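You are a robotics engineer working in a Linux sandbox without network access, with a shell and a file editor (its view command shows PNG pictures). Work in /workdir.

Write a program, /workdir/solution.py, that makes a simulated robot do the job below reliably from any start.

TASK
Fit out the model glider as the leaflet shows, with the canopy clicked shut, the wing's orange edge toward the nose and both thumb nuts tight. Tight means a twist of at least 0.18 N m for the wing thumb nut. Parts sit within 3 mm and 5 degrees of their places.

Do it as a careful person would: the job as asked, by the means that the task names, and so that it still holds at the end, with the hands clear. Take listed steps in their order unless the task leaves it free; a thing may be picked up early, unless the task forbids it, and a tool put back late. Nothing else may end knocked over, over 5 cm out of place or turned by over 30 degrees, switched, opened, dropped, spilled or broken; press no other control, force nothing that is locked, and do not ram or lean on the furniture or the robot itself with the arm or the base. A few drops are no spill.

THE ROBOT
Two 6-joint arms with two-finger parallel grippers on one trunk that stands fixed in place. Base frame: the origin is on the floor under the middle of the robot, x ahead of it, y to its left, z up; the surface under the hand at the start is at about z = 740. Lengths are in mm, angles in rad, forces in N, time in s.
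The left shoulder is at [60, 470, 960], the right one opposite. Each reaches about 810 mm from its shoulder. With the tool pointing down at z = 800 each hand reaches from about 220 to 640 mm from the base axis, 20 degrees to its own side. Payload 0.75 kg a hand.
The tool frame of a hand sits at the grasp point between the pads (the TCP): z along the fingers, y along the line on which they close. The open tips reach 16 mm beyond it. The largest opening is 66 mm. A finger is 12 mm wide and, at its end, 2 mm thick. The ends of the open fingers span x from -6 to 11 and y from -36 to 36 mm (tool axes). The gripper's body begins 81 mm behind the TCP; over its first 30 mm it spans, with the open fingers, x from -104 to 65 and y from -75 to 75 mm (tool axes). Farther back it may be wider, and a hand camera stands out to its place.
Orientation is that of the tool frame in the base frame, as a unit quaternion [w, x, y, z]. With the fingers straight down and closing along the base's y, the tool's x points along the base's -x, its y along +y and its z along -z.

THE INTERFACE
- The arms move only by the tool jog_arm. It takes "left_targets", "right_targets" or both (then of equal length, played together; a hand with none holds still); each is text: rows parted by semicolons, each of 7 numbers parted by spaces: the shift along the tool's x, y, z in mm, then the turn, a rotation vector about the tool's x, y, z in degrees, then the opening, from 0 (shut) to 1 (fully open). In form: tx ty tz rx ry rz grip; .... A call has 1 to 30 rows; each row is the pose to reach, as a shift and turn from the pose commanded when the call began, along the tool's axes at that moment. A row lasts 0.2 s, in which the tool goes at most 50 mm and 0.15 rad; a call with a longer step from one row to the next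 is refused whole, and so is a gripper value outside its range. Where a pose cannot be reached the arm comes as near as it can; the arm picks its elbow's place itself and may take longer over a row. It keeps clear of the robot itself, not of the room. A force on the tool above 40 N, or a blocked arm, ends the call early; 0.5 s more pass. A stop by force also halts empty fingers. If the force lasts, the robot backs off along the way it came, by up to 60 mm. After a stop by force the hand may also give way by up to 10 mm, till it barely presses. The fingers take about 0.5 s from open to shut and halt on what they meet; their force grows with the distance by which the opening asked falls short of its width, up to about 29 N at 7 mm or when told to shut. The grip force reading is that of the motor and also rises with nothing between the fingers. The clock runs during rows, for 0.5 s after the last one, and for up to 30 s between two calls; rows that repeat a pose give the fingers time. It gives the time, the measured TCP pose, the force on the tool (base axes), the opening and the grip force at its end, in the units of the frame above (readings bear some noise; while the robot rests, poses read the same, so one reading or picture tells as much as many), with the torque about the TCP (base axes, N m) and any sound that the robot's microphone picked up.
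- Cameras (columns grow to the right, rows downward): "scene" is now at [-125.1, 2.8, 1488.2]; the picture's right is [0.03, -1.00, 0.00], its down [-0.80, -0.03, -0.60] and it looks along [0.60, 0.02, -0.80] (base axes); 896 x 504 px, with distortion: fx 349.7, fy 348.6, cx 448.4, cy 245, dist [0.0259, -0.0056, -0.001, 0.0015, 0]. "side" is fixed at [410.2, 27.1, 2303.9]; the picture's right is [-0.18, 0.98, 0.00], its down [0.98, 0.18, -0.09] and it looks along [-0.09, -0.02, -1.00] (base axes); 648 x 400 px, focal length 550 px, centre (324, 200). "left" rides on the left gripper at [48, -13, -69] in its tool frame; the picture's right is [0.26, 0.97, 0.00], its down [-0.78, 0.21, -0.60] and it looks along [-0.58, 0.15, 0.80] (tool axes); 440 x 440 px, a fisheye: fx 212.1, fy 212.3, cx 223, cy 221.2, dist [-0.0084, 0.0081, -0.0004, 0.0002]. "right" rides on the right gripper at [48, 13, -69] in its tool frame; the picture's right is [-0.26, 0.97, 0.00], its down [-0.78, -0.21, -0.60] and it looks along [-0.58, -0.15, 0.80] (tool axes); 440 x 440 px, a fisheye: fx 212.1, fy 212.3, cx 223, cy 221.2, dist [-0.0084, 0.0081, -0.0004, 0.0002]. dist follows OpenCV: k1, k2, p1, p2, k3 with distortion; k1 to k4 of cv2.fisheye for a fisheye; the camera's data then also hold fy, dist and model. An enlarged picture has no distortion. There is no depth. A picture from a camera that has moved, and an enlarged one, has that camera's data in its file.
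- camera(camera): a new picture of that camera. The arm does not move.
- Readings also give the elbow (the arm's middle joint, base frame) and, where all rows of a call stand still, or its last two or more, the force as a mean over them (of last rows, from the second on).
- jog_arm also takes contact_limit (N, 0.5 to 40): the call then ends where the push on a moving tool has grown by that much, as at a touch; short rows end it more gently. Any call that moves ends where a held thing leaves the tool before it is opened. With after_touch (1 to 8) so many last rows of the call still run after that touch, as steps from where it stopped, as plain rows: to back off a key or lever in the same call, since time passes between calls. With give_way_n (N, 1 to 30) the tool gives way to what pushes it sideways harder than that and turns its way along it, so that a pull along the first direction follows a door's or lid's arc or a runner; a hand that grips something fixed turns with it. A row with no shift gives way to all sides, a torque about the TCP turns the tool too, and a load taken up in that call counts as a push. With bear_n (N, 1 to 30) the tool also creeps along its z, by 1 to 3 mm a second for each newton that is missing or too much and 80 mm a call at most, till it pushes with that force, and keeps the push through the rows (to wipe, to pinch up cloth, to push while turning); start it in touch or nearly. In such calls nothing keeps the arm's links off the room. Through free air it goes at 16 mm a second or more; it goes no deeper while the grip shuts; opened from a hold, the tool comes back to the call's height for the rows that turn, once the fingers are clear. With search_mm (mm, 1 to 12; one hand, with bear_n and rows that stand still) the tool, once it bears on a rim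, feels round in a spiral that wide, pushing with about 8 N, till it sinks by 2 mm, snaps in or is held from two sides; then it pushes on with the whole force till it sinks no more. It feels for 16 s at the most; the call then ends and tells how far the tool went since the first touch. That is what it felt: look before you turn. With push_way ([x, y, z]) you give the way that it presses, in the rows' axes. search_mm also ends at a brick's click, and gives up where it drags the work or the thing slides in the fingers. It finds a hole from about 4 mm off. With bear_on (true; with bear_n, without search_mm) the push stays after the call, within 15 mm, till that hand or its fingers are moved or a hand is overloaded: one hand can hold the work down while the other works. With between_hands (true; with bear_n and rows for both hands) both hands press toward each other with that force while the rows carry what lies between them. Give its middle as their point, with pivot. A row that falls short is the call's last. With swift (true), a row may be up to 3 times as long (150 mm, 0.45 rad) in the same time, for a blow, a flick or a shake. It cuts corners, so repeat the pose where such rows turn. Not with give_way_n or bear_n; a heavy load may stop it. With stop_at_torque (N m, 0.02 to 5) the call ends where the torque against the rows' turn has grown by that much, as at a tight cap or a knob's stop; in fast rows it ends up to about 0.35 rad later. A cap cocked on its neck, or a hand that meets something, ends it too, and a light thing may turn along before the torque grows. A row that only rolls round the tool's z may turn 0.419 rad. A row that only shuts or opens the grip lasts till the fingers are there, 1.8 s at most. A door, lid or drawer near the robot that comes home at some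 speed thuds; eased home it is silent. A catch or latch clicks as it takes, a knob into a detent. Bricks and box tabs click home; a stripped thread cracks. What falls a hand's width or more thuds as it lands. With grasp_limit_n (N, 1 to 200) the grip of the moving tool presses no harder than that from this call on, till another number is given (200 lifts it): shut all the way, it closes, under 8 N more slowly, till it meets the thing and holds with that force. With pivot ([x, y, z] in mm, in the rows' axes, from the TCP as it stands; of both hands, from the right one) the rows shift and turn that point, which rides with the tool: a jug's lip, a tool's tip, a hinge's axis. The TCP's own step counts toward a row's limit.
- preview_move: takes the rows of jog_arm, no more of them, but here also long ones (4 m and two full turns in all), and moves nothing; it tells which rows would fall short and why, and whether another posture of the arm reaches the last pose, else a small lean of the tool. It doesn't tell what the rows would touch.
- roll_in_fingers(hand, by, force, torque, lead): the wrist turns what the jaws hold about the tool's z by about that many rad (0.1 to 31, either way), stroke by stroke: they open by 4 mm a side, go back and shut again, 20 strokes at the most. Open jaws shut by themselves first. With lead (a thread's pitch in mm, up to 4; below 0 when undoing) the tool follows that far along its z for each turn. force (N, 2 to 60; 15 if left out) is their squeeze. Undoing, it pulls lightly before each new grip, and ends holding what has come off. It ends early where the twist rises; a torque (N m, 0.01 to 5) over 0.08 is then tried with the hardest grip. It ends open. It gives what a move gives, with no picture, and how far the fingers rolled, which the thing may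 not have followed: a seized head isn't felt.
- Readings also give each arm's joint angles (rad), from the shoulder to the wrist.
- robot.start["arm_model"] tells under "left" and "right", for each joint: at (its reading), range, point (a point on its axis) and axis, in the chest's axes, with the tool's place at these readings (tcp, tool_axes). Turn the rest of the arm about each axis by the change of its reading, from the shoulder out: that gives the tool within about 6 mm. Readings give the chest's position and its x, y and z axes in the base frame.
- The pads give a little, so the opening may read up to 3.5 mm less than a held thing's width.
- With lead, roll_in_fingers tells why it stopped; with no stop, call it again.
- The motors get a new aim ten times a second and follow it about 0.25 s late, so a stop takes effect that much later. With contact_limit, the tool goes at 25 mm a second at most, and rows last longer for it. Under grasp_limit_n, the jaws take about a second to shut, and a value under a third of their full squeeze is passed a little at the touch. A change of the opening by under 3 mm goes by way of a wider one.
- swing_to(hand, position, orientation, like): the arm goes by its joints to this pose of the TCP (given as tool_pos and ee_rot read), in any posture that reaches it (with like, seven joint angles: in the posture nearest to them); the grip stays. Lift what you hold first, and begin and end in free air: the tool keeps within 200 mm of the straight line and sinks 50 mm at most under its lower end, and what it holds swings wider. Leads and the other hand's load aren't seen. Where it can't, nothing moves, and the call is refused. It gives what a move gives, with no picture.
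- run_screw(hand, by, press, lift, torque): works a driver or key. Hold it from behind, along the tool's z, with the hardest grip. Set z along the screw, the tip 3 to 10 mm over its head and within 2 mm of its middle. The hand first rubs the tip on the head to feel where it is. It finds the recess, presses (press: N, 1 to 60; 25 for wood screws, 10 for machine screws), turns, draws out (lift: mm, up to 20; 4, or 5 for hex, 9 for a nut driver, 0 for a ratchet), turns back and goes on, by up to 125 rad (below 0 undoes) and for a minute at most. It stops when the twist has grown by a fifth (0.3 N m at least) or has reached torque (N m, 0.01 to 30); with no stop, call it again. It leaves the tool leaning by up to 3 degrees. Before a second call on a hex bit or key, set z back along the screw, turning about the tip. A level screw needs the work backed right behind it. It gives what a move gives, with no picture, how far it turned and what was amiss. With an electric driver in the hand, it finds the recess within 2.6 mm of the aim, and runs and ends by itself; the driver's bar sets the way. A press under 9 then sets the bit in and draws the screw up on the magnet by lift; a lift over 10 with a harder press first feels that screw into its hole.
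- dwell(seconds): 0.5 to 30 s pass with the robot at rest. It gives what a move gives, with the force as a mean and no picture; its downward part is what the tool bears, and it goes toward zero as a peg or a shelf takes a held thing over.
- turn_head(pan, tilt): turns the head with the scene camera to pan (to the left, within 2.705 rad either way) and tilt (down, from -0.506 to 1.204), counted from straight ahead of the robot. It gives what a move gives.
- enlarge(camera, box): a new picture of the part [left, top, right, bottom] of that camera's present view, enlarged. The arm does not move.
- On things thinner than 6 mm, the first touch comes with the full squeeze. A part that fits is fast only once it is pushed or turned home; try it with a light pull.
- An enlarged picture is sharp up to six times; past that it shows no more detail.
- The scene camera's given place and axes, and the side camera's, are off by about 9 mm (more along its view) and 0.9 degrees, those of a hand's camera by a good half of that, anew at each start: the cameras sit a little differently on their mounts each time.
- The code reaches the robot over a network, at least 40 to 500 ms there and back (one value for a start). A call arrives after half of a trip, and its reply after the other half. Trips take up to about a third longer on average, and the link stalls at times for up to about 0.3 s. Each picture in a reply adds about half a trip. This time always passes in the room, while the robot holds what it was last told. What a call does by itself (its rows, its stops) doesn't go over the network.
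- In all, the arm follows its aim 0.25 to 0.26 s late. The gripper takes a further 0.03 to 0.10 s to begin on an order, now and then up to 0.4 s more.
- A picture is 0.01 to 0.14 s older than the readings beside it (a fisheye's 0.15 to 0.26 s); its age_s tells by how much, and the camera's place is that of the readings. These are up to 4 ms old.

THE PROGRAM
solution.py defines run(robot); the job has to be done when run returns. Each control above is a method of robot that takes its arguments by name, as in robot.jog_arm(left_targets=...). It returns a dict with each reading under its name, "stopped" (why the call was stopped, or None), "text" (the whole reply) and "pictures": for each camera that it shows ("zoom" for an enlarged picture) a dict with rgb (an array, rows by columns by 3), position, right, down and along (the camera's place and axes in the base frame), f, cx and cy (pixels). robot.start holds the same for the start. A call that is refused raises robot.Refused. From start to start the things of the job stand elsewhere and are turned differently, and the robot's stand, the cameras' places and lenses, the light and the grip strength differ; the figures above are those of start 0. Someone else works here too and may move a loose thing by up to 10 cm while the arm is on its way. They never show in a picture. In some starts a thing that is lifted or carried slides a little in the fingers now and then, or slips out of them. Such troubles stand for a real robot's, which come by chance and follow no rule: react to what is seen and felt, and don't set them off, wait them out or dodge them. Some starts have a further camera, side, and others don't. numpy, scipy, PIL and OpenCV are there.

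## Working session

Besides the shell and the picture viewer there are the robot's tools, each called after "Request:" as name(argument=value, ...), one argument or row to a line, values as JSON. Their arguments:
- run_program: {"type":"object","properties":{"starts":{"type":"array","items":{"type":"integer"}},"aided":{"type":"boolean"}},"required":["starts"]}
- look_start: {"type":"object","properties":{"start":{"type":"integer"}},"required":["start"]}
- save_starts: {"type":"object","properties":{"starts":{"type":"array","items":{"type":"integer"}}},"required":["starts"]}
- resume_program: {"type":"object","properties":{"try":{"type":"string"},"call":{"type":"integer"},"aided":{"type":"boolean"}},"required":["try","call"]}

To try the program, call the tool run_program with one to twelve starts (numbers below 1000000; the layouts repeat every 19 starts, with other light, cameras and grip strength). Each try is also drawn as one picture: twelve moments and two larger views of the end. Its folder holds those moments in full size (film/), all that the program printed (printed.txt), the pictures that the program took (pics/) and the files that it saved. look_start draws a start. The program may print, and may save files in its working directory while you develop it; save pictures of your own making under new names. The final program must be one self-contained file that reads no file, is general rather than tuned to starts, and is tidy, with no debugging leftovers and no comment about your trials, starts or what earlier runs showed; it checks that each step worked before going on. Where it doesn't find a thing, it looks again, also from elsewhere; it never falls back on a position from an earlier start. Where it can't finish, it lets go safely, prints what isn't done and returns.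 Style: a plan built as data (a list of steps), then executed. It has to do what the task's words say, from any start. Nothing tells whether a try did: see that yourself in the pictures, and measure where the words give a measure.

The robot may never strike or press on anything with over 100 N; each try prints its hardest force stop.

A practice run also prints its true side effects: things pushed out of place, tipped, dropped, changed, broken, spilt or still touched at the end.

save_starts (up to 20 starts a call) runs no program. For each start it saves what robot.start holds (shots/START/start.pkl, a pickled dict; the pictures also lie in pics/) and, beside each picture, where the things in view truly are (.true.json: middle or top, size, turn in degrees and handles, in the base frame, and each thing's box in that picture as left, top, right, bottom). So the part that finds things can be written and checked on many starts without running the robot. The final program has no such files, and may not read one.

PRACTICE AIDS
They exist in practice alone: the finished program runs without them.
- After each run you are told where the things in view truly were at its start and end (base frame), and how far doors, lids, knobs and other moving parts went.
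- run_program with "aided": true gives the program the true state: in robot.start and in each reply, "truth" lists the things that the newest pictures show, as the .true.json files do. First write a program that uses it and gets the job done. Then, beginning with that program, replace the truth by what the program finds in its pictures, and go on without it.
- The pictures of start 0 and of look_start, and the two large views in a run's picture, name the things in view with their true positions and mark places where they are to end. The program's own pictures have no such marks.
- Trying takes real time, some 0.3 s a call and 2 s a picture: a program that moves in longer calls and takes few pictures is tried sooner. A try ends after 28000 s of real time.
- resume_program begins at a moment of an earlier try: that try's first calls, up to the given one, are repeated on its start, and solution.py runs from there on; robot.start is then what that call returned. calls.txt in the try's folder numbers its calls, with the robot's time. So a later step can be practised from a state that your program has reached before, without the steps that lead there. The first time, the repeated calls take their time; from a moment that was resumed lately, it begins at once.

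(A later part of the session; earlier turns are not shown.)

```bash
cd /workdir; cat src/d_arm.py
```

```text
# ---------------------------------------------------------------- arms

UPPER_ARM = np.array([59.55, 0, 300])
FOREARM = 300.0
WRIST_TO_TCP = 199.7
SHOULDER = {"left": np.array([60, 470, 960.0]), "right": np.array([60, -470, 960.0])}
JOINT_SIGNS = {"left": np.array([-1, 1, 1, -1, 1, -1]), "right": np.ones(6)}
# The elbow is kept bent and the wrist away from its singular posture, inside the joints' true ranges.
JOINT_LOW = np.array([-1.3, -1.0, 0.5, -1.9, 0.35, -2.95])
JOINT_HIGH = np.array([1.7, 1.15, 2.55, 1.9, 2.12, 2.95])
# How far a joint sags, how far it trails a slow command because of friction, and how its moves scatter.
SAG = np.array([0, 20, 10, 0, 0, 0]) / 1000
TRAIL = np.array([5.5, 12, 6.5, 2, 1.5, 4]) / 1000
SCATTER = np.array([1.4, 2, 2.8, 1.8, 2.2, 2.5]) / 1000
# Joints that keep still best when their command is in the middle of the friction's dead band.
CENTRED = np.array([True, False, True, False, False, False])
JOINT_SETS = np.array(list(itertools.product((0, 1), repeat=6)))
FULL_GAP = 66.0


def spin(axis, angles):
    """Rotations about the y (1) or z (2) axis by an array of angles."""
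    R = np.zeros(np.shape(angles) + (3, 3))
    i, j = (axis + 1) % 3, (axis + 2) % 3
    R[..., axis, axis] = 1
    R[..., i, i] = R[..., j, j] = np.cos(angles)
    R[..., j, i] = np.sin(angles)
    R[..., i, j] = -R[..., j, i]
    return R


def forward(side, joints):
    """TCP poses and elbow places in the base frame, for one set of joint angles or for many."""
    q = np.moveaxis(joints * JOINT_SIGNS[side], -1, 0)
    upper = spin(2, q[0]) @ spin(1, q[1])
    fore = upper @ spin(1, q[2])
    elbow = SHOULDER[side] + upper @ UPPER_ARM
    T = np.zeros(q.shape[1:] + (4, 4))
    T[..., :3, :3] = fore @ spin(2, q[3]) @ spin(1, q[4]) @ spin(2, q[5])
    T[..., :3, 3] = elbow + FOREARM * fore[..., 2] + WRIST_TO_TCP * T[..., :3, 2]
    T[..., 3, 3] = 1
    return T, elbow


def backward(side, T):
    """Joint angles for TCP poses in the base frame. For poses out of reach the arm points at them."""
    x, y, z = np.moveaxis(T[..., :3, 3] - WRIST_TO_TCP * T[..., :3, 2] - SHOULDER[side], -1, 0)
    length, lead = np.linalg.norm(UPPER_ARM), np.arctan2(UPPER_ARM[0], UPPER_ARM[2])
    bend = np.arccos(np.clip((x * x + y * y + z * z - length ** 2 - FOREARM ** 2) / (2 * length * FOREARM), -1, 0.98))
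    waist = np.arctan2(y, x)
    lift = np.arctan2(np.hypot(x, y), z) - np.arctan2(FOREARM * np.sin(bend), length + FOREARM * np.cos(bend))
    M = np.swapaxes(spin(2, waist) @ spin(1, lift + bend), -1, -2) @ T[..., :3, :3]
    wrist = np.arctan2(M[..., 1, 2], M[..., 0, 2]), np.arccos(np.clip(M[..., 2, 2], -1, 1)), np.arctan2(M[..., 2, 1], -M[..., 2, 0])
    return np.stack([waist, lift - lead, bend + lead, *wrist], -1) * JOINT_SIGNS[side]


def joint_room(joints):
    """How far, in rad, joint angles stay from the nearest limit."""
    return np.minimum(joints - JOINT_LOW, JOINT_HIGH - joints).min(-1)


def screw(twist):
    return pose(rotation(twist[3:]), twist[:3])


class Calibration:
    """A Kalman filter over what stands between an arm's readings and its true pose in the kit frame.

    The state holds the base's error, the joints' offsets, their play at the present posture and the
    error of the camera's mount.
    """
    BASE, OFFSETS, PLAY, MOUNT = (slice(k, k + 6) for k in range(0, 24, 6))
    PLAY_SPREAD = np.array([1.2, 1.5, 2, 3, 3, 3]) / 1000

    def __init__(self, side, base, mount):
        self.side, self.first_base, self.mount = side, base, mount
        self.state = np.zeros(24)
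        self.covariance = np.diag(np.r_[16, 16, 5, np.array([0.4, 0.4, 1.2, 1, 1.2, 1.2, 2.5, 2.5, 2.5]) * DEG,
                                        self.PLAY_SPREAD, 0.3, 0.3, 0.4, np.full(3, 0.35 * DEG)] ** 2)

    def base(self):
        return screw(self.state[self.BASE]) @ self.first_base

    def offsets(self):
        return self.state[self.OFFSETS] + self.state[self.PLAY]

    def hand(self, joints):
        return self.base() @ forward(self.side, joints + self.offsets())[0] @ TIP

    def joints(self, T):
        return backward(self.side, inverse(self.base()) @ T @ inverse(TIP)) - self.offsets()

    def camera_in_hand(self):
        return screw(self.state[self.MOUNT]) @ self.mount

    def camera(self, joints):
        return self.hand(joints) @ self.camera_in_hand()

    def slopes(self, joints):
        here, state, columns = self.camera(joints), self.state, []
        for step in np.eye(24) * 1e-5:
            self.state = state + step
            columns.append(twist_between(here, self.camera(joints)) / 1e-5)
        self.state = state
        return np.array(columns).T

    def doubt(self, joints):
        """The covariance of the camera's pose."""
        J = self.slopes(joints)
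        return J @ self.covariance @ J.T

    def moved(self, distance):
        """The play of the joints is drawn anew as they move by so many rad."""
        kept = np.ones(24)
        kept[self.PLAY] = np.exp(-0.03 - distance / 0.3)
        self.state = self.state * kept
        self.covariance = self.covariance * np.outer(kept, kept)
        self.covariance[self.PLAY, self.PLAY] += np.diag(self.PLAY_SPREAD ** 2 * (1 - kept[self.PLAY] ** 2))

    def learn(self, joints, camera, covariance):
        """Takes in where the camera was seen to be, as a fit that began from this filter's belief."""
        change = twist_between(self.camera(joints), camera)
        self.covariance = self.covariance * max(1, (4 + change @ np.linalg.solve(self.doubt(joints), change)) / 10)
        for _ in range(2):
            J = self.slopes(joints)
            gain = self.covariance @ J.T @ np.linalg.inv(J @ self.covariance @ J.T)
            self.state = self.state + gain @ twist_between(self.camera(joints), camera)
        self.covariance = self.covariance - gain @ (J @ self.covariance @ J.T - covariance) @ gain.T


class Trouble(Exception):
    """Something went otherwise than planned."""


class Hand:
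    """One arm with its gripper. Joint angles are as read; poses are true ones in the kit frame.

    The arm takes only moves relative to its last command, so the hand keeps a belief about that
    command, its aim, and corrects it whenever the readings show how far the joints trail.
    """

    def __init__(self, robot, side, sounds):
        self.robot, self.side, self.sounds = robot, side, sounds
        self.calibration = None
        self.holding = self.hold = None
        self.hold_support = self.held_gap = 0.0
        self.take_readings(robot.start)
        self.given_mount = inverse(self.read_pose) @ View(robot.start["pictures"][side]).given
        self.set_lead(np.zeros(6))
        self.opening = FULL_GAP

    def take_readings(self, reply):
        def reading(name):
            return np.array(reply[f"{self.side}_{name}"], float)
        self.read_pose = pose(Rotation.from_quat(np.roll(reading("ee_rot"), -1)).as_matrix(), reading("tool_pos"))
        self.joints = np.delete(reading("joint angles"), 2)
        self.joints[:3] = backward(self.side, pose(forward(self.side, self.joints)[0], self.read_pose[:3, 3]))[:3]
        self.gap = float(reading("finger_gap"))
        self.force = reading("mean force" if f"{self.side}_mean force" in reply else "wrist_force")
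        self.torque = reading("wrist_torque")

    def pose(self):
        return self.calibration.hand(self.joints)

    def held_pose(self):
        return self.pose() @ self.hold

    def as_read(self, way):
        """A direction of the kit frame in the base axes of the readings."""
        return self.read_pose[:3, :3] @ self.pose()[:3, :3].T @ way

    def resistance(self, way):
        """The force that the hand meets along a direction."""
        return float(-self.force @ self.as_read(way))

    def lead(self):
        return backward(self.side, self.aim) + SAG - self.joints

    def set_lead(self, lead):
        self.aim = forward(self.side, self.joints - SAG + lead)[0]

    def note_trailing(self, planned, moved):
        """Corrects the aim after a move in free air, where the joints that moved trail as planned."""
        lead, followed = self.lead(), moved * np.sign(planned) > 0.0015
        expected = np.where(followed, planned, np.clip(lead, -TRAIL, TRAIL))
        trust = np.minimum(np.where(followed, 0.3, 0.6) + np.abs(moved).max() / 0.15, 1)
        self.set_lead(lead + trust * (expected - lead))

    def call(self, tool, **arguments):
        """Runs a tool that moves this arm. Returns why it was stopped, if it was."""
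        before = self.joints
        reply = getattr(self.robot, tool)(**arguments)
        self.take_readings(reply)
        self.calibration.moved(np.abs(self.joints - before))
        self.sounds += re.findall(r"\w+", str(reply.get("heard", "")))
        if reply["stopped"] or tool != "jog_arm" or "bear_n" in arguments:
            self.set_lead(np.zeros(6))
        return reply["stopped"]

    def command(self, aims, opening=None, rest=0, **options):
        """Plays commanded TCP poses as rows. The grip changes with the first of them."""
        self.opening = self.opening if opening is None else float(np.clip(opening, 0, FULL_GAP))
        aims = list(aims) + [aims[-1]] * rest
        for first in range(0, len(aims), 30):
            batch = aims[first:first + 30]
            stopped = self.jog([np.r_[D[:3, 3], rotvec(D)] for D in inverse(self.aim) @ batch], **options)
            if stopped:
                return stopped
        return None

    def jog(self, twists, **options):
        """Plays shifts and turns from the aim, along its own axes."""
        rows = [np.r_[twist[:3], twist[3:] / DEG, self.opening / FULL_GAP] for twist in twists]
        self.aim = self.aim @ screw(twists[-1])
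        return self.call("jog_arm", **{f"{self.side}_targets": "; ".join(" ".join(f"{v:.3f}" for v in row) for row in rows)}, **options)

    def roll(self, angle, sink=0.0, step=0.25, **options):
        """Turns the hand about its own axis while it goes forward by sink."""
        shares = np.linspace(0, 1, min(int(abs(angle) / step) + 2, 30))[1:]
        return self.jog([np.array([0, 0, sink, 0, 0, angle]) * share for share in (*shares, 1)], **options)

    def roll_angle(self):
        return self.joints[5] * JOINT_SIGNS[self.side][5]

    def rows_through(self, commands, step):
        """Evenly spaced poses along a path of joint angles, none too far from the one before."""
        marks = np.linspace(0, len(commands) - 1, 20 * (len(commands) - 1) + 1)
        fine = np.stack([np.interp(marks, np.arange(len(commands)), q) for q in np.transpose(commands)], 1)
        T = forward(self.side, fine)[0]
        turns = np.linalg.norm(np.diff(T[:, :3, :3], axis=0), axis=(1, 2)) / np.sqrt(2)
        effort = np.r_[0, np.cumsum(np.maximum(np.linalg.norm(np.diff(T[:, :3, 3], axis=0), axis=1) / step, turns / 0.135))]
        rows = np.linspace(0, effort[-1], int(effort[-1]) + 2)[1:]
        return list(forward(self.side, np.stack([np.interp(rows, effort, q) for q in fine.T], 1))[0])

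    def follow(self, *legs, step=45.0, free=True, **options):
        """Goes along paths of joint angles, leading each joint by what it sags and trails."""
        rows, before, commands = [], self.joints, [backward(self.side, self.aim)]
        lead = np.clip(self.lead(), -TRAIL, TRAIL)
        for leg in legs:
            commands = commands[-1:]
            for after in leg:
                lead = np.where(np.abs(after - before) > 0.002, np.sign(after - before) * TRAIL * (1 if step < 10 else 0.8), lead)
                commands += [before + 0.1 * (after - before) - SAG + lead, after - SAG + lead]
                before = after
            rows += self.rows_through(commands, step)
        start = self.joints
        stopped = self.command(rows, **options)
        if free and not stopped:
            moved = np.abs(self.joints - start)
            self.note_trailing(lead, np.sign(lead) * moved * (moved > 0.004))
        return stopped

    def line(self, start, end):
        """Joint angles along a straight line."""
        twist = twist_between(start, end)
        count = int(max(np.linalg.norm(twist[:3]) / 20, np.linalg.norm(twist[3:]) / 0.1)) + 1
        return self.calibration.joints(np.array([nudge(start, twist * (k + 1) / count) for k in range(count)]))

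    def go(self, *targets, **options):
        legs = [self.line(a, b) for a, b in zip((self.pose(),) + targets, targets)]
        if joint_room(np.vstack(legs)).min() < -0.25:
            raise Trouble(f"the {self.side} hand can't reach that far")
        return self.follow(*legs, **options)

    def miss(self, target, way):
        """The twist to a target, weighted by what matters on a move along the way, and the weights."""
        along = np.outer(way, way)
        weights = block_diag(np.eye(3) - 0.6 * along, (0.4 * np.eye(3) + 0.3 * along) / DEG)
        return weights @ twist_between(self.pose(), target), weights

    def creep(self, target, way=Z, free=True):
        """A small exact move. Joints whose scatter would do more harm than good stay still. Tells whether any moved."""
        miss, weights = self.miss(target, way)
        here, lead = self.pose(), self.lead()
        J = weights @ np.array([twist_between(here, T) for T in self.calibration.hand(self.joints + 1e-5 * np.eye(6))]).T / 1e-5
        changes = np.linalg.pinv(J * JOINT_SETS[:, None]) @ miss * JOINT_SETS
        doubts = (0.7 * SCATTER + 0.06 * np.abs(np.sign(changes) * TRAIL - lead) + 0.04 * np.abs(changes)) * JOINT_SETS
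        change = changes[(((changes @ J.T - miss) ** 2).sum(1) + ((doubts * np.linalg.norm(J, axis=0)) ** 2).sum(1)).argmin()]
        if not change.any():
            return False
        start, lead = self.joints, np.where(change, np.sign(change) * TRAIL, lead * ~CENTRED)
        commands = [backward(self.side, self.aim), start + 0.2 * change - SAG + lead, start + change - SAG + lead]
        if not self.command(self.rows_through(commands, 3 if free else 2), rest=1 if free else 2) and free:
            self.note_trailing(lead, (self.joints - start) * (change != 0))
        return True

    def settle(self, target, way=Z, within=0.8, tries=3):
        """Creeps on till the readings put the hand at the target."""
        for _ in range(tries):
            if np.linalg.norm(self.miss(target, way)[0]) < within or not self.creep(target, way):
                break

    def push(self, way, distance, **options):
        """Moves the command on along a direction, whatever the hand meets."""
        steps = np.linspace(0, distance, int(abs(distance) / 2) + 2)[1:]
        return self.command([shift(self.as_read(way) * s) @ self.aim for s in steps], rest=2, **options)

    def relax(self):
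        """Takes the load off a hand that leans on something, without moving it."""
        self.command(self.rows_through([backward(self.side, self.aim), self.joints - SAG], 4), rest=1)

    def grip(self, opening, **options):
        return self.command([self.aim], opening=opening, **options)
```

```bash
cd /workdir; cat src/j_skills.py src/k_nuts.py src/l_plan.py
```

```text
# ---------------------------------------------------------------- picking up and setting down

def check_hold(hand):
    """Notes it if the part has left the fingers."""
    if hand.holding and hand.gap < max(2.0, 0.5 * hand.held_gap):
        part, hand.holding = hand.holding, None
        part.lose(hand.pose()[:3, 3])
        raise Trouble(f"the {part.name} slipped out of the fingers")


def way_up(T):
    """The steepest direction in which fingers at a pose can leave a thing without brushing it."""
    return unit(Z - T[2, 1] * T[:3, 1])


def pick_up(world, part, route):
    """Takes a part into the hand. Tells whether it did; if not, the part is to be planned for anew."""
    hand, planned, width = route.hand, part.T, route.grasp.width
    make_way_for(world, hand)
    travel(world, hand, shift(HOVER * way_up(route.pick)) @ route.pick, opening=FULL_GAP, rest=1)
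    if not confirm(world, hand, part) or part.kind.differ(part.T, planned, 12, 7):
        return False
    part.T = part.kind.nearest(part.T, planned)
    target = part.T @ inverse(planned) @ route.pick
    opening, up = widest_opening(world.relief(part), target, width), way_up(target)
    above = min(np.ptp(apply(part.T, part.shape.corners)[:, 2]) + 4, 28)
    if hand.go(shift(above * up) @ target, step=12, opening=opening, rest=1):
        raise Trouble(f"something is in the way above the {part.name}")
    hand.settle(shift(above * up) @ target, up, 1.8, 2)
    if hand.go(shift(1.5 * up) @ target, step=7, rest=1):
        raise Trouble(f"something is in the way beside the {part.name}")
    world.look(hand)
    hand.settle(target, unit(target[:3, 1]), 1.0, 3)
    hand.grip(0)
    if not width - 5 < hand.gap < width + 3:
        hand.grip(opening)
        hand.go(shift(HOVER * up) @ hand.pose(), step=12)
        return False
    T, on_peg = hand.pose(), part.name == "nose" and apply(part.T, part.shape.corners)[:, 2].min() > 12
    hand.holding, hand.held_gap, part.seat = part, hand.gap, None
    # The fingers push the part to the middle between them.
    hand.hold = inverse(T) @ part.T
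    hand.hold[1, 3] -= (inverse(T) @ target)[1, 3]
    if on_peg:
        hand.go(shift(30 * part.T[:3, 2]) @ T, step=5, free=False)
    hand.go(raised(hand.pose(), 30), step=10)
    check_hold(hand)
    return True


def let_go(world, hand):
    """Opens the fingers and draws them away."""
    opening = widest_opening(world.relief(), hand.pose(), hand.gap + 2)
    part, hand.holding = hand.holding, None
    part.T = hand.pose() @ hand.hold
    hand.grip(opening)
    hand.go(shift(45 * way_up(hand.pose())) @ hand.pose(), step=10)
    hand.grip(FULL_GAP)


def set_down(world, hand, wish=None):
    """Puts the held part down on the board, as wished if that can be done."""
    part, relief = hand.holding, world.relief()
    world.look(hand)
    goal = None if wish is None else plan_place(hand, wish[None], 0, relief)
    if goal is None:
        goal = plan_place(hand, *staging_poses(part.kind, relief), relief)
    if goal is None:
        raise Trouble(f"there is no way to put the {part.name} down")
    travel(world, hand, raised(goal, 25) @ inverse(hand.hold), rest=1)
    check_hold(hand)
    world.look(hand)
    hand.go(raised(goal, 4) @ inverse(hand.hold), step=7, rest=1)
    hand.settle(raised(goal, 2) @ inverse(hand.hold), X, 1.2, 2)
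    hand.creep(raised(goal, -1) @ inverse(hand.hold), X, free=False)
    hand.relax()
    let_go(world, hand)
    part.T = goal


def fetch(world, seat):
    """Gets a part into a hand in such a way that it can go to its seat. Returns the hand."""
    for _ in range(12):
        goals = world.seat_pose(seat, seat.rest)[None]
        hand, staging = next((h for h in world.hands.values() if h.holding), None), None
        if not hand:
            loose = [part for part in world.parts if part.name == seat.name and not part.seat]
            find_parts(world, loose)
            routes = [(route, part) for part in loose for route in [plan_route(world, part, goals)] if route]
            if not routes:
                raise Trouble(f"no hand can bring the {seat.name} to its place")
            route, part = min(routes, key=lambda r: r[0].cost)
            if not pick_up(world, part, route):
                continue
            hand, staging = route.hand, route.staging
        if staging is None and hand.holding.name == seat.name and plan_place(hand, goals, 0, world.relief()) is not None:
            return hand
        set_down(world, hand, staging)
    raise Trouble(f"can't get hold of the {seat.name}")


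# ---------------------------------------------------------------- pressing with the fingertips

def press_on(world, points, hands, force, busy=None):
    """Presses shut fingertips on the best of some points of the glider. Returns the hand.

    Busy is the other hand with the poses that it needs.
    """
    relief, poses = world.relief(), np.vstack([shift(point) @ ATTITUDES for point in points])
    costs = np.array([working_cost(hand, raised(poses, 9), 0, relief) + 0.1 * np.abs(hand.calibration.joints(poses) - hand.joints).max(1)
                      for hand in hands])
    if busy:
        some = np.isfinite(costs[0])
        costs[0, some] += np.maximum(*[crowding(hands[0], raised(poses[some], height), *busy) for height in (0, 45)]) if some.any() else 0
    if not np.isfinite(costs.min()):
        raise Trouble("no hand can reach the place to press on")
    number, attitude = np.unravel_index(costs.argmin(), costs.shape)
    hand, target = hands[number], inverse(world.fuselage.T) @ poses[attitude]
    if not busy:
        make_way_for(world, hand)
    travel(world, hand, raised(world.fuselage.T @ target, 25), relief, opening=0, rest=1)
    world.look(hand)
    hand.go(raised(world.fuselage.T @ target, 4), step=7, rest=1)
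    hand.settle(raised(world.fuselage.T @ target, 3), within=2.0, tries=2)
    hand.creep(raised(world.fuselage.T @ target, -3), free=False)
    for _ in range(7):
        if hand.resistance(-Z) > force or hand.push(-Z, 4):
            break
    world.disturb()
    return hand


def lift_off(hand):
    hand.relax()
    hand.go(raised(hand.pose(), 40), step=10)
    hand.grip(FULL_GAP)


# ---------------------------------------------------------------- fitting

class Mating:
    """A held part on its way into a seat. Its progress is told by how far out of the seat it is."""

    def __init__(self, world, hand, seat):
        self.world, self.hand, self.seat, self.part = world, hand, seat, hand.holding
        goal = world.seat_pose(seat, seat.rest)
        self.alike = inverse(goal) @ plan_place(hand, goal[None], 0, world.relief())

    def way(self):
        return self.world.seat_pose(self.seat)[:3, 2]

    def target(self, out):
        return self.world.seat_pose(self.seat, out) @ self.alike @ inverse(self.hand.hold)

    def offset(self):
        """Where the part is, in the axes of its seat."""
        return (inverse(self.world.seat_pose(self.seat)) @ self.hand.held_pose() @ inverse(self.alike))[:3, 3]

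    def out(self):
        return self.offset()[2]

    def inside(self):
        return self.out() < self.seat.depth - 2.5 and np.linalg.norm(self.offset()[:2]) < 2.5

    def look(self):
        check_hold(self.hand)
        self.world.look(self.hand)

    def check_prospects(self):
        """Makes sure that the glider is in sight and that the part, as it is held now, can go in."""
        if self.world.seen is not None and self.world.seen < 0.22:
            raise Trouble("the glider isn't where it was")
        target = self.target(max(self.seat.rest, self.seat.depth - 5))
        if (joint_room(self.hand.calibration.joints(target)) < -0.06 or self.hand.hold_support < 0.25
                or self.world.relief().clearance(target[None], self.hand.gap)[0] < -1.5):
            raise Trouble(f"the {self.part.name} has slid in the fingers")

    def approach(self):
        travel(self.world, self.hand, raised(self.target(self.seat.depth + 9), 12), rest=1)
        self.look()
        self.check_prospects()

    def line_up(self):
        """Brings the part up to the mouth of its seat, by sight."""
        hand = self.hand
        for _ in range(4):
            hand.go(self.target(self.seat.depth + 6), step=7, rest=1)
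            hand.settle(self.target(self.seat.depth + 4), self.way(), 1.5, 1)
            self.look()
            self.check_prospects()
            if np.linalg.norm(hand.miss(self.target(self.seat.depth + 4), self.way())[0]) < 4.5:
                break
        hand.settle(self.target(self.seat.depth + 2), self.way(), 0.9, 4)

    def feel_for_mouth(self):
        way = self.hand.pose()[:3, :3].T @ -self.way()
        self.hand.command([self.hand.aim], rest=2, bear_n=5, search_mm=4, push_way=way.round(4).tolist())
        self.world.disturb()

    def back_off(self):
        self.hand.go(shift(max(self.seat.depth + 8 - self.out(), 2) * self.way()) @ self.hand.pose(), step=5, rest=1)

    def enter(self):
        """Brings the part through the mouth of its seat: by sight, and by feel if that fails."""
        for _ in range(5):
            self.line_up()
            self.hand.creep(self.target(self.seat.depth - 5), self.way(), free=False)
            self.world.disturb(0.7, 0.4)
            self.look()
            if not self.inside():
                self.feel_for_mouth()
                self.look()
            if self.inside():
                return
            self.back_off()
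        raise Trouble(f"the {self.part.name} won't go into its place")

    def push_home(self):
        """Pushes the part on till it is seen to be home, or till it goes no further."""
        hand, seat, way = self.hand, self.seat, self.way()
        for _ in range(3):
            start = self.out()
            for _ in range(4):
                if self.out() < seat.rest + 1 or hand.resistance(-way) > 18:
                    break
                hand.push(-way, min(self.out() - seat.rest, 10))
            if seat.overrun:
                hand.push(-way, seat.overrun)
            self.world.disturb()
            self.look()
            if self.out() < seat.rest + 1.3 or self.out() > start - 0.7:
                break
        hand.relax()

    def release(self):
        let_go(self.world, self.hand)
        self.part.T, self.part.seat = self.world.seat_pose(self.seat) @ self.alike, self.seat
        self.world.disturb()


def insert(world, hand, seat):
    """Puts the held part into its seat, with the other hand holding the glider down if the seat asks for that."""
    mating, helper = Mating(world, hand, seat), None
    mating.approach()
    try:
        if seat.props:
            needed = np.array([mating.target(0), hand.pose(), raised(mating.target(0), 50)])
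            helper = press_on(world, apply(world.fuselage.T, seat.props), [world.other(hand)], 17, (hand, needed))
        mating.enter()
        mating.push_home()
        mating.release()
    except Trouble:
        if hand.holding:
            mating.back_off()
        raise
    finally:
        if helper:
            lift_off(helper)


def measure_seating(world, hand, part):
    """Looks at a fitted part. Returns how well it is seen, and how far it is out of its seat, beside it and turned."""
    view = world.look(hand)
    home, seat = part.T, part.seat
    close = world.zoom(hand, view, part.middle(), min(part.kind.radius + 18, 90))
    axes, results = world.seat_pose(seat), []
    for out in np.linspace(0, seat.depth, 4):
        part.T = shift(out * axes[:3, 2]) @ home
        support = world.fit_part(part, close, spread((0.5, 0.5, 3), (1.5, 1.5, 1), axes), (16, 6, 3))
        results.append((support, part.T))
    support, measured = max(results, key=lambda r: r[0])
    off, turned = twist_between(home @ shift(part.kind.centre), measured @ shift(part.kind.centre)).reshape(2, 3) @ axes[:3, :3]
    part.T = home
    return Seating(support, off[2], np.linalg.norm(off[:2]), np.linalg.norm(turned[:2] if part.kind.round else turned) / DEG, measured)


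Seating = namedtuple("Seating", "support out beside turned T")


def canopy_is_shut(world):
    return [sound for sound in world.sounds if sound in ("snap", "pop")][-1:] == ["snap"]


def secure(world, hand, part):
    """Checks that a fitted part is home, and presses it home if it isn't."""
    seat = part.seat
    for presses_left in (2, 1, 0):
        seen = measure_seating(world, hand, part)
        in_line = seen.support > 0.3 and seen.beside < 2.5 and seen.turned < 8
        home = seen.out < seat.rest + 1.5 if part.name == "nut" else seen.out < 1.5 and seen.turned < 4
        if in_line and home and (part.name != "canopy" or canopy_is_shut(world)):
            return
        if not in_line or not seat.spot or not presses_left:
            break
        hand = press_on(world, [apply(world.seat_pose(seat, max(seen.out, 0)), seat.spot)], list(world.hands.values()), 20 if part.name == "canopy" else 8)
        lift_off(hand)
    part.T, part.seat = seen.T, None
    if seen.support <= 0.3:
        part.lose(part.middle())
    raise Trouble(f"the {part.name} isn't in its place")


def occupant(world, seat):
    """The part in a seat, if there is one. A part that was lost close by may have dropped into it."""
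    for part in world.parts:
        if part.seat is seat:
            return part
    home = world.seat_pose(seat)
    for part in world.parts:
        if part.name == seat.name and part.T is None and np.linalg.norm(part.last_seen[:2] - home[:2, 3]) < 60:
            hand = aim_camera(world, apply(home, part.kind.centre), 70)
            part.T, part.seat = world.seat_pose(seat), seat
            if measure_seating(world, hand, part).support > SURE:
                return part
            part.lose(part.last_seen)
    return None


def fit_to_seat(world, seat):
    part = occupant(world, seat)
    if part:
        hand = aim_camera(world, part.middle(), 70)
    else:
        hand = fetch(world, seat)
        part = hand.holding
        insert(world, hand, seat)
    secure(world, hand, part)
# ---------------------------------------------------------------- tightening the nuts

STROKE_ANGLES = np.arange(0, 720, 7.5) * DEG
LONGEST_STROKE = 270 * DEG
NUT_WIDTH = 25.5
NUT_OPENING = 44.0


def plan_strokes(world, nut):
    """The hand, and its poses in the seat's frame, for the longest stroke that turns a nut clockwise."""
    relief, axes, options = world.relief(nut), world.seat_pose(nut.seat), []
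    for hand, lean in itertools.product(world.hands.values(), np.arange(-42, 43, 6) * DEG):
        # The nut lies on the wrist's roll axis, which runs beside the middle of the fingertips.
        grips = np.array([shift(0, 0, 10) @ turn(Z, -a) @ turn(Y, np.pi + lean) @ shift(TIP[0, 3], 0, 0) for a in STROKE_ANGLES])
        good = np.isfinite(working_cost(hand, axes @ grips, (NUT_WIDTH, NUT_OPENING), relief))
        good[1:] &= np.abs(np.diff(hand.calibration.joints(axes @ grips), axis=0)).max(1) < 0.5
        for run in np.split(np.arange(len(good)), np.flatnonzero(~good)):
            run = run[good[run]]
            spare = max(len(run) - 1 - round(LONGEST_STROKE / STROKE_ANGLES[1]), 0)
            run = run[spare // 2:len(run) - (spare + 1) // 2]
            if len(run) > 4:
                options.append((np.log(len(run)) - 2.5 * abs(lean) - 0.02 * strain(hand, axes @ grips[run]).mean(), hand, grips[run]))
    if not options:
        raise Trouble("no hand can turn the nut")
    return max(options, key=lambda o: o[0])[1:]


def turn_nut(world, hand, nut, grips, out):
    """One stroke: grips the nut, turns it till it resists or the stroke ends, and opens. Tells whether it resisted."""
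    start = world.seat_pose(nut.seat, out) @ grips[0]
    hand.settle(start, unit(start[:3, 1]), 0.9, 4)
    hand.grip(0)
    if not NUT_WIDTH - 5 < hand.gap < NUT_WIDTH + 3:
        hand.grip(NUT_OPENING)
        raise Trouble("the fingers missed the nut")
    path = hand.calibration.joints(world.seat_pose(nut.seat, out) @ grips)
    stopped = hand.follow(path[1:] + hand.joints - path[0], step=7, free=False, stop_at_torque=0.1)
    hand.grip(NUT_OPENING)
    world.disturb()
    return stopped
# ---------------------------------------------------------------- the plan

SADDLE = ((0, -5, DECK),)
CANOPY_TOP = ((0, 65, DECK + 32), (0, 95, DECK + 32))
WING_MIDDLE = ((0, -5, DECK + 9),)

BLOCK_SEATS = [Seat(name, shift(0, y, DECK), 8, spot=(0, 0, 24)) for name, y in (("ballast", 132.5), ("battery", 96.5), ("logger", 58.5))]
CANOPY_SEAT = Seat("canopy", shift(0, 94.5, DECK), 8, overrun=9, spot=(0, 0, 32))
NOSE_SEAT = Seat("nose", shift(0, 172, AXIS) @ turn(X, -90 * DEG), 24, overrun=7, props=SADDLE)
TAILPLANE_SEAT = Seat("tailplane", shift(0, -153, DECK), 20, rest=3, overrun=0, spot=(0, 0, 8), props=CANOPY_TOP)
FIN_SEAT = Seat("fin", shift(0, -153, DECK + 8), 12, overrun=3, props=CANOPY_TOP)
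WING_SEAT = Seat("wing", shift(0, -5, DECK), 24, rest=10, overrun=0, spot=(0, 0, 9))
NUT_SEATS = [Seat("nut", shift(x, -5, DECK + 9), 15, rest=5, overrun=1) for x in (30, -30)]
SENSOR_SEATS = [Seat("sensor", shift(x, 3, DECK + 1), 8, props=CANOPY_TOP + WING_MIDDLE) for x in (152, -152)]


def recover(world):
    """Frees the hands after a step went wrong and makes sure of the glider's place."""
    for hand in world.hands.values():
        hand.relax()
        if hand.holding and hand.gap < max(2.0, 0.5 * hand.held_gap):
            hand.holding.lose(hand.pose()[:3, 3])
            hand.holding = None
        if not hand.holding:
            hand.grip(max(hand.opening, min(hand.gap + 12, FULL_GAP)))
        if hand.pose()[2, 3] < 130:
            hand.go(raised(hand.pose(), 35), step=10)
    for hand in world.hands.values():
        if hand.holding:
            make_way_for(world, hand)
            set_down(world, hand)
    world.disturb(5, 3)
    find_glider(world)


def clear_the_way(world, seats):
    """Moves the loose parts that would be hard to get at once some seats are filled."""
    def pick_cost(part, relief):
        return min(grasp_costs(hand, part.kind, part.T[None], relief, 10)[0].min() for hand in world.hands.values())

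    to_come = [Body(KINDS[seat.name].shape, world.seat_pose(seat)) for seat in seats]
    for part in [p for p in world.parts if p.name in ("nut", "sensor")]:
        for _ in range(4):
            find_parts(world, [part])
            later = Relief(world.standing(part) + to_come, world.base)
            if pick_cost(part, later) <= pick_cost(part, world.relief(part)) + 1.5:
                break
            spots, costs = staging_poses(part.kind, later)
            route = plan_route(world, part, spots)
            if route and pick_up(world, part, route):
                set_down(world, route.hand, plan_place(route.hand, spots, costs, later))


Step = namedtuple("Step", "title skill arguments", defaults=((),))

PLAN = [
    Step("find the kit", find_kit),
    Step("find the parts", find_parts),
    *[Step(f"put the {seat.name} in its pocket", fit_to_seat, (seat,)) for seat in BLOCK_SEATS],
    Step("click the canopy shut", fit_to_seat, (CANOPY_SEAT,)),
    Step("push the nose onto its peg", fit_to_seat, (NOSE_SEAT,)),
    Step("clear the way for tail and wing", clear_the_way, ([TAILPLANE_SEAT, FIN_SEAT, WING_SEAT],)),
    Step("put the tailplane on its pins", fit_to_seat, (TAILPLANE_SEAT,)),
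    Step("push the fin on", fit_to_seat, (FIN_SEAT,)),
    Step("put the wing on its studs", fit_to_seat, (WING_SEAT,)),
    *[Step(f"start the {which} thumb nut", fit_to_seat, (seat,)) for which, seat in zip(("far", "near"), NUT_SEATS)],
    *[Step(f"put the {which} wingtip sensor in", fit_to_seat, (seat,)) for which, seat in zip(("far", "near"), SENSOR_SEATS)],
]
```

```bash
cd /workdir; cat src/e_parts.py src/f_world.py
```

```text
# ---------------------------------------------------------------- parts and the ways to hold them

def spins(count):
    return np.array([turn(Z, 2 * np.pi * k / count) for k in range(count)])


def half_turns(centre):
    return np.array([np.eye(4)] + [shift(centre) @ turn(axis, np.pi) @ shift(-np.array(centre)) for axis in (X, Y, Z)])


Grasp = namedtuple("Grasp", "hand width cost")


def fan(point, across, width, cost=0.0, tips=(0, 0, 0)):
    """Grasps that close along one line of a part, with the fingers coming from every side.

    The fingertips are off the point by tips, in the hand's axes.
    """
    first = np.cross(across, Z if abs(across[2]) < 0.5 else X)
    ways = [rotation(across * angle) @ first for angle in np.arange(0, 360, 7.5) * DEG]
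    return [Grasp(pose(np.c_[np.cross(y, z), y, z], point) @ shift(tips), width, cost) for z in ways for y in (across, -across)]


class Kind:
    """A kind of part: its looks, its symmetries, the sides it can rest on and the ways to grasp it.

    The rests are directions in the part that may point up, each with the cost of setting it down so.
    The mix-ups are turns after which the part looks nearly the same. The leans are further directions
    that may point up when it leans on something.
    """

    def __init__(self, shape, paint, symmetries, rests, grasps, mix_ups=(), leans=()):
        self.shape, self.paint, self.symmetries, self.rests = shape, paint, symmetries, rests
        self.round = len(symmetries) > 12
        self.centre = (shape.corners.min(0) + shape.corners.max(0)) / 2
        self.radius = np.linalg.norm(shape.corners - self.centre, axis=1).max()
        self.girth = min(np.ptp(shape.corners, axis=0).mean() / 2, 25)
        self.grain = min(self.radius, 45) / 14
        self.leans = [unit(np.array(up, float)) for up in leans]
        self.mix_ups = [shift(self.centre) @ T @ shift(-self.centre) for T in mix_ups]
        self.skin = shape.along_edges(np.arange(len(shape.edge_solid)), 0.0)
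        self.skin = self.skin[np.unique((self.skin / 5).round(), axis=0, return_index=True)[1]]
        kept, seen = [], set()
        for grasp in grasps:
            if key(grasp.hand) not in seen and shape.depth_inside(apply(grasp.hand, BODY_SKIN), 5) <= 0:
                kept.append(grasp)
                seen.update(key(T) for T in symmetries @ grasp.hand)
        self.grasps = kept

    def yaws(self, up, step):
        """The headings that differ for the part when it rests with a direction up."""
        return np.arange(0, 6.28 / (self.symmetries[:, :3, :3] @ up @ up > 0.99).sum(), step)

    def resting(self, up, yaw, x, y, floor):
        """The pose in which the part rests on a floor with its middle over a point."""
        T = turn(Z, yaw) @ pose(swing_onto(up, Z)) @ shift(-self.centre)
        return shift(x, y, floor - apply(T, self.shape.corners)[:, 2].min()) @ T

    def nearest(self, T, to):
        """Of the poses that look like T, the one that is turned least from another pose."""
        if self.round:
            return pose(swing_onto(to[:3, 2], T[:3, 2]) @ to[:3, :3], T[:3, 3])
        alike = T @ self.symmetries
        return alike[np.einsum("nij,ij->n", alike[:, :3, :3], to[:3, :3]).argmax()]

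    def oddness(self, T):
        """A handicap for a pose in which the part hardly ever lies."""
        return 0.06 * (self.radius > 40 and self.symmetries[:, 2, 2].min() > 0 and T[2, 2] < 0.7)

    def differ(self, A, B, shift_mm=6.0, turn_deg=20.0):
        """Whether the part looks different at two poses."""
        twist = twist_between(self.nearest(A, B) @ shift(self.centre), B @ shift(self.centre))
        return np.linalg.norm(twist[:3]) > shift_mm or np.linalg.norm(twist[3:]) > turn_deg * DEG


def key(T):
    return tuple((T[:3].ravel() + 1e-4).round(2))


def block_kind(paint, length):
    centre = (0, 0, 12)
    grasps = [g for across, width in ((X, 26), (Y, length), (Z, 24)) for g in fan(centre, across, width, tips=(0, 0, -1))]
    quarters = [turn(axis, 90 * DEG) for axis in (X, Y, Z)] + [turn(unit(X + Y + Z), angle * DEG) for angle in (120, 240)]
    mix_ups = {24: quarters[1:3], 28: quarters, 40: quarters[1:2]}[length]
    symmetries, rests = half_turns(centre), [(Z, 0), (X, 0), (Y, 0)]
    if length == 24:
        symmetries, rests = np.vstack([symmetries, symmetries @ shift(centre) @ quarters[0] @ shift(0, 0, -12)]), rests[:2]
    return Kind(block(paint, length), paint, symmetries, rests, grasps, mix_ups, [(0, 2, 5), (2, 0, 5), (5, 2, 0), (5, 0, 2)])


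ONE = np.eye(4)[None]
KINDS = {
    "ballast": block_kind("gold", 24),
    "battery": block_kind("blue", 40),
    "logger": block_kind("green", 28),
    "canopy": Kind(CANOPY, "black", spins(2), [(Z, 0), (X, 1), (-Z, 1)],
                   fan((0, 0, 15), X, 40) + fan((0, 18, 15), X, 40, 0.3) + fan((0, 0, 16), Z, 32, 0.5),
                   [turn(Y, angle * DEG) for angle in (90, 180, 270)], [(0, 1, 7), (1, 0, 3)]),
    "nose": Kind(NOSE, "orange", spins(24), [(Z, 0), (X, 3)], fan((0, 0, 13), X, 32, tips=(0, 0, 2))),
    "tailplane": Kind(TAILPLANE, "white", half_turns((0, 0, 4)), [(Z, 0)],
                      fan((0, 0, 4), Y, 46, tips=(0, 0, 1.5)) + fan((20, 0, 4), Y, 46, 0.4, tips=(0, 0, 1.5))),
    "fin": Kind(FIN, "orange", ONE, [(Z, 1), (X, 0), (-X, 0)],
                fan((0, 0, 6), X, 13) + fan((0, -8, 40), X, 6.5, 1.5) + fan((0, 0, 7), Y, 46, 1)),
    "wing": Kind(WING, "orange", ONE, [(Z, 0), (-Z, 9)],
                 [g for x in (0, -20, 20, -40, 40) for g in fan((x, 0, 4.5), Y, 56, (x / 35) ** 2, tips=(0, 0, 1.5))]),
    "nut": Kind(NUT, "red", spins(24), [(Z, 0), (-Z, 0), (X, 1.5)], fan((0, 0, 10), X, 25.5, tips=(0, 0, 1)), [turn(X, np.pi)], [X + Z, X - Z]),
    "sensor": Kind(SENSOR, "steel", spins(6), [(Z, 1.5), (Y, 0)],
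                   fan((0, 0, 14), Y, 17, tips=(0, 0, 1)) + fan((0, 0, 15), X, 19.5, 1, tips=(0, 0, 2)),
                   leans=[(0, 3, 1), (0, 3, -1), (3, 0, 1), (3, 0, -1)]),
}


# Where the kit's holders keep a part. These are the first places to look at.
HOLDERS = {"wing": shift(-100, 0, 10) @ turn(Z, 90 * DEG), "tailplane": shift(40, -270, 10),
           "fin": shift(75, -370, 0), "nose": shift(90, 322, 34) @ turn(X, -90 * DEG)}


class Part(Body):
    """One part of the kit. Its pose is None as long as it hasn't been found."""

    def __init__(self, name, T=None):
        self.name, self.kind = name, KINDS[name]
        super().__init__(self.kind.shape, T)
        self.seat = None
        self.holder = HOLDERS.get(name)
        self.last_seen = np.array([0, -330 if name in ("nut", "sensor") else 330, 0.0]) if self.holder is None else self.holder[:3, 3]

    def middle(self):
        return apply(self.T, self.kind.centre)

    def in_holder(self):
        return self.name in HOLDERS and not self.kind.differ(self.T, HOLDERS[self.name])

    def lose(self, near):
        self.T, self.seat, self.last_seen = None, None, near * (1, 1, 0)


# A seat is a part's pose on the fuselage. The part slides home along its own z, over the depth. It is let go
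# when it has the rest to go, or else pushed on by the overrun. The spot is where fingertips can press it
# home, in the part's frame. The props are places where the other hand can hold the glider down meanwhile.
Seat = namedtuple("Seat", "name T depth rest overrun spot props", defaults=(0, 2, None, ()))


# ---------------------------------------------------------------- clearance

class Relief:
    """The height of everything that a hand must stay above, as maps over the kit frame."""
    CELL = 2.0
    CORNER = np.array([-560, -800])
    SIZE = np.array([500, 800])
    GROWTH = (1, 2, 6)

    def __init__(self, bodies, base):
        x, y = np.meshgrid(*[c + self.CELL * (np.arange(n) + 0.5) for c, n in zip(self.CORNER, self.SIZE)], indexing="ij")
        height = np.full(x.shape, -BOARD_THICKNESS, np.float32)
        # The leaflet and other people's things stand behind the board.
        behind = x - BOARD_HALF[0] - 85
        height[behind > 0] = np.minimum(60 + 1.5 * behind[behind > 0], 270)
        # Higher benches with tall things on them flank the table.
        for region, top in (((y < -545) | (y > 745), 112), ((y < -635) | (y < -562) & (np.abs(x + 140) < 45), 285)):
            height[region] = np.maximum(height[region], top)
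        ahead, left = np.moveaxis(apply(inverse(base), np.stack([x, y, 0 * x], -1))[..., :2], -1, 0)
        from_shoulder = np.hypot(ahead - SHOULDER["left"][0], np.abs(left) - SHOULDER["left"][1])
        for region, top in ((ahead < 172, 835), (from_shoulder < 105, 850), (from_shoulder < 80, 1010)):
            height[region] = np.maximum(height[region], top + base[2, 3])
        for body in bodies:
            for solid in body.shape.solids:
                rows, columns = self.cells(apply(body.T, solid.corners))
                patch = slice(rows.min(), rows.max() + 1), slice(columns.min(), columns.max() + 1)
                height[patch] = np.maximum(height[patch], solid.top(body.T, x[patch], y[patch]))
        self.maps = [cv2.dilate(height, cv2.getStructuringElement(cv2.MORPH_ELLIPSE, (2 * n + 1,) * 2)) for n in self.GROWTH]

    def cells(self, points):
        cells = np.clip(((points[..., :2] - self.CORNER) / self.CELL).astype(int), 0, self.SIZE - 1)
        return cells[..., 0], cells[..., 1]

    def above(self, poses, points, growth):
        """For each pose, how high the lowest of the points is over the relief."""
        moved = points.astype(np.float32) @ np.swapaxes(poses[:, :3, :3], 1, 2).astype(np.float32) + poses[:, None, :3, 3].astype(np.float32)
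        return (moved[..., 2] - self.maps[growth][self.cells(moved)]).min(1)

    def clearance(self, poses, gap):
        """Room under a hand whose fingers move between the given openings, beyond what it needs."""
        def both(points):
            return np.vstack([(points + (0, g / 2, 0)) * (1, side, 1) for g in np.ravel(gap) for side in (-1, 1)])
        return np.minimum.reduce([self.above(poses, both(FINGER_SKIN), 0),
                                  self.above(poses, both(SHANK_SKIN), 1) - 1,
                                  self.above(poses, BODY_SKIN, 2) - 4])
# ---------------------------------------------------------------- keeping track of the work

class World:
    """Where the board, the fuselage, the parts and the hands are believed to be."""
    FUSELAGE_FLOOR = spread((0.6, 0.6, 0.03), (0.03, 0.03, 0.25))

    def __init__(self, robot):
        self.robot = robot
        self.sounds = []
        self.hands = {side: Hand(robot, side, self.sounds) for side in ("left", "right")}
        self.table, self.board = Body(TABLE, np.eye(4)), Body(BOARD, np.eye(4))
        self.fuselage = Body(FUSELAGE, shift(10, 0, 0))
        self.fuselage_doubt = np.linalg.inv(spread((8, 8, 0.03), (0.03, 0.03, 3)))
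        self.parts = [Part(name) for name in KINDS for _ in range(2 if name in ("nut", "sensor") else 1)]
        self.base = self.seen = None

    def other(self, hand):
        return self.hands["left" if hand.side == "right" else "right"]

    def held(self):
        return [hand.holding for hand in self.hands.values() if hand.holding]

    def glider(self):
        return [self.fuselage] + [part for part in self.parts if part.seat]

    def seat_pose(self, seat, out=0.0):
        return self.fuselage.T @ seat.T @ shift(0, 0, out)

    def standing(self, *but):
        """All bodies at rest whose places are known."""
        away = self.held() + list(but)
        return [self.board, self.fuselage] + [p for p in self.parts if p.T is not None and p not in away]

    def relief(self, *but):
        return Relief(self.standing(*but), self.base)

    def disturb(self, shift_mm=1.5, turn_deg=1.0):
        """Notes that the glider has been touched and may have slid."""
        self.fuselage_doubt = self.fuselage_doubt + np.linalg.inv(spread((shift_mm, shift_mm, 1e-3), (1e-3, 1e-3, turn_deg)))

    def scenery(self, view, *more):
        """The bodies in a view; the fingers in it only hide things."""
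        return [self.table] + self.standing(*more) + view.masks + list(more)

    def support(self, body, view):
        return Edges(view, body, self.scenery(view, *([body] if isinstance(body, Part) else []))).support()

    def find_board(self, picture):
        """Finds the board in a picture of the scene camera and sets up the kit frame. Tells whether it did."""
        view, top, cell = View(picture), TABLE_HEIGHT + BOARD_THICKNESS, 5
        colour = view.rgb.astype(np.float32) + 12
        yellow = np.clip((colour[..., 1] - colour[..., 2]) / colour.sum(2), 0, 0.15)
        grid = np.mgrid[-450:451:cell, -800:801:cell].transpose(1, 2, 0)
        pattern = np.pad(np.ones(2 * BOARD_HALF // cell, np.float32), 6)
        found = []
        for yaw in np.arange(-45, 46, 2.5) * DEG:
            frame = shift(450, 0, top) @ turn(Z, yaw)
            pixels = view.project(apply(frame, np.c_[grid.reshape(-1, 2), np.zeros(grid.size // 2)]))
            match = cv2.matchTemplate(view.read(yellow, pixels.reshape(grid.shape)), pattern, cv2.TM_CCOEFF_NORMED)
            corner = np.unravel_index(match.argmax(), match.shape)
            found.append((match.max(), frame @ shift(*(grid[corner] + (np.array(pattern.shape) - 1) * cell / 2), 0)))
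        view.T = inverse(max(found, key=lambda f: f[0])[1]) @ view.given
        fit([(view, [self.board, self.fuselage], self.scenery(view))], [unknown([view], spread((25, 25, 10), (1, 1, 2)))], (10, 6, 4, 3))
        if self.support(self.board, view) < 0.3:
            return False
        # The board lies level on the table, whatever the error of the camera's mount.
        seen = view.given @ inverse(view.T)
        eye = view.given[:3, 3]
        place = eye + (seen[:3, 3] - eye) * (top - eye[2]) / (seen[2, 3] - eye[2])
        self.base = inverse(pose(turn(Z, rotvec(seen)[2]), place))
        for side, hand in self.hands.items():
            hand.calibration = Calibration(side, self.base, inverse(TIP) @ hand.given_mount)
        return True

    @staticmethod
    def find_fingers(hand, views):
        """Finds where the camera truly sits on a hand, from the outline of the open fingers."""
        fingers = Body(finger_pair(hand.gap, FINGER), np.eye(4))
        bodies = [fingers, Body(finger_pair(hand.gap, *KNUCKLE), np.eye(4), mask=True), Body(BACKDROP, np.eye(4))]
        given = inverse(TIP) @ hand.given_mount
        for view in views:
            view.T = given
        fit([(view, [fingers], bodies) for view in views], [unknown(views, spread((4, 4, 8), 0.4, given))], (35, 20, 8, 3))
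        hand.calibration.mount = views[0].T
        return max(Edges(view, fingers, bodies).support() for view in views) > 0.6

    def snap(self, hand):
        """Takes a picture with a hand's camera."""
        view = View(self.robot.camera(camera=hand.side)["pictures"][hand.side])
        hand.read_pose = view.given @ inverse(hand.given_mount)
        hand.joints = backward(hand.side, hand.read_pose)
        return view

    def zoom(self, hand, view, point, span):
        """An enlarged picture of the surroundings of a point in the hand's present view."""
        half = np.clip(view.focal[0] * np.arctan(span / np.linalg.norm(point - view.T[:3, 3])), 37, 115)
        middle = np.clip(view.project(point)[0], half, view.size - half)
        box = [int(v) for v in np.r_[middle - half, middle + half]]
        close = View(self.robot.enlarge(camera=hand.side, box=box)["pictures"]["zoom"])
        close.T, close.masks = view.T @ inverse(view.given) @ close.given, view.masks
        return close

    def look(self, hand, view=None):
        """Learns from pictures where the hand, the glider and the part in the fingers are."""
        view, calibration, part = view or self.snap(hand), hand.calibration, hand.holding
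        view.T = calibration.camera(hand.joints)
        view.masks = [Body(finger_pair(hand.gap, FINGER, *KNUCKLE), hand.pose(), mask=True), Body(PLATFORM, self.base, mask=True)]
        views = [view]
        if part:
            part.T = hand.held_pose()
            views.append(self.zoom(hand, view, part.middle(), min(part.kind.radius + 15, 75)))
            self.fit_hold(hand, views)
            view.masks.append(Body(part.shape, hand.held_pose(), mask=True))
        covariance = self.track(views, calibration.doubt(hand.joints))
        calibration.learn(hand.joints, view.T, covariance)
        if part:
            part.T = hand.held_pose()
        return view

    def glider_support(self, view):
        """How well a view bears out the glider's pose; None if it shows too little of the glider."""
        matches = np.concatenate([Edges(view, body, self.scenery(view)).matches() for body in self.glider()])
        return matches.mean() if len(matches) > 120 else None

    def track(self, views, doubt):
        """As fit_views, with a second and wider try if the glider doesn't seem to be where it was."""
        things, results = views + views[0].masks + self.glider(), []
        before, fuselage_doubt = [thing.T for thing in things], self.fuselage_doubt
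        for handicap in (0, 0.1):
            covariance = self.fit_views(views, doubt)
            self.seen = self.glider_support(views[0])
            results.append(((self.seen or 0) - handicap, self.seen, covariance, self.fuselage_doubt, [thing.T for thing in things]))
            if self.seen is None or self.seen > 0.38:
                break
            self.fuselage_doubt = fuselage_doubt
            self.disturb(15, 6)
            for thing, T in zip(things, before):
                thing.T = T
        _, self.seen, covariance, self.fuselage_doubt, poses = max(results, key=lambda r: r[0])
        for thing, T in zip(things, poses):
            thing.T = T
        return covariance

    def fit_views(self, views, doubt):
        """Fits the camera and the glider to a picture and its enlargements. Returns the covariance of the camera's pose."""
        view, glider = views[0], self.glider()
        unknowns = [unknown(views + view.masks, np.linalg.inv(doubt)), unknown(glider, np.linalg.inv(self.fuselage_doubt))]
        near = max(view.T[2, 3] - 50, 90)
        blur = view.focal[0] * np.sqrt(np.trace(doubt[:3, :3] + self.fuselage_doubt[:3, :3]) / near ** 2 + np.trace(doubt[3:, 3:]))
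        reaches = (45, 25, 12, 5, 3) if blur > 12 else (22, 8, 3) if blur > 5 else (12, 5, 3)
        sights = [(each, [self.board] + glider, self.scenery(each)) for each in views]
        seen = fit(sights[:1], unknowns, reaches)
        if len(views) > 1:
            seen = fit(sights, unknowns, (9, 4))
        covariance = np.linalg.inv(seen + block_diag(*[u.information for u in unknowns]))
        self.fuselage_doubt = np.diag(np.maximum(np.diag(covariance[6:, 6:]), 1 / np.diag(self.FUSELAGE_FLOOR)))
        return covariance[:6, :6]

    def fit_hold(self, hand, views):
        """Measures how the held part sits between the fingers, allowing that it has slid."""
        part, T, results = hand.holding, hand.pose(), []
        sights = [(view, [part], self.scenery(view, part)) for view in views]
        for doubt, first, reaches, handicap in ((((1.0, 0.6, 1.0), (1.2, 2, 0.8)), (), (16, 7, 3), 0),
                                                (((4, 1, 4), (3, 10, 3)), (), (45, 20, 8, 3), 0.05),
                                                (((6, 1, 6), (3, 15, 3)), (35, 16), (25, 10, 4), 0.05)):
            part.T = T @ hand.hold
            unknowns = [unknown([Body(None, T), part], spread(*doubt, T))]
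            fit(sights[:1], unknowns, first)
            fit(sights, unknowns, reaches)
            results.append((self.support(part, views[-1]) - handicap, inverse(T) @ part.T))
            if results[-1][0] > 0.78:
                break
        hand.hold_support, hand.hold = max(results, key=lambda r: r[0])

    def fit_part(self, part, view, information, reaches):
        """Fits a part that stands still to a picture. Returns how well the picture bears it out."""
        fit([(view, [part], self.scenery(view, part))], [unknown([Body(None, shift(part.middle())), part], information)], reaches)
        return self.support(part, view)
```

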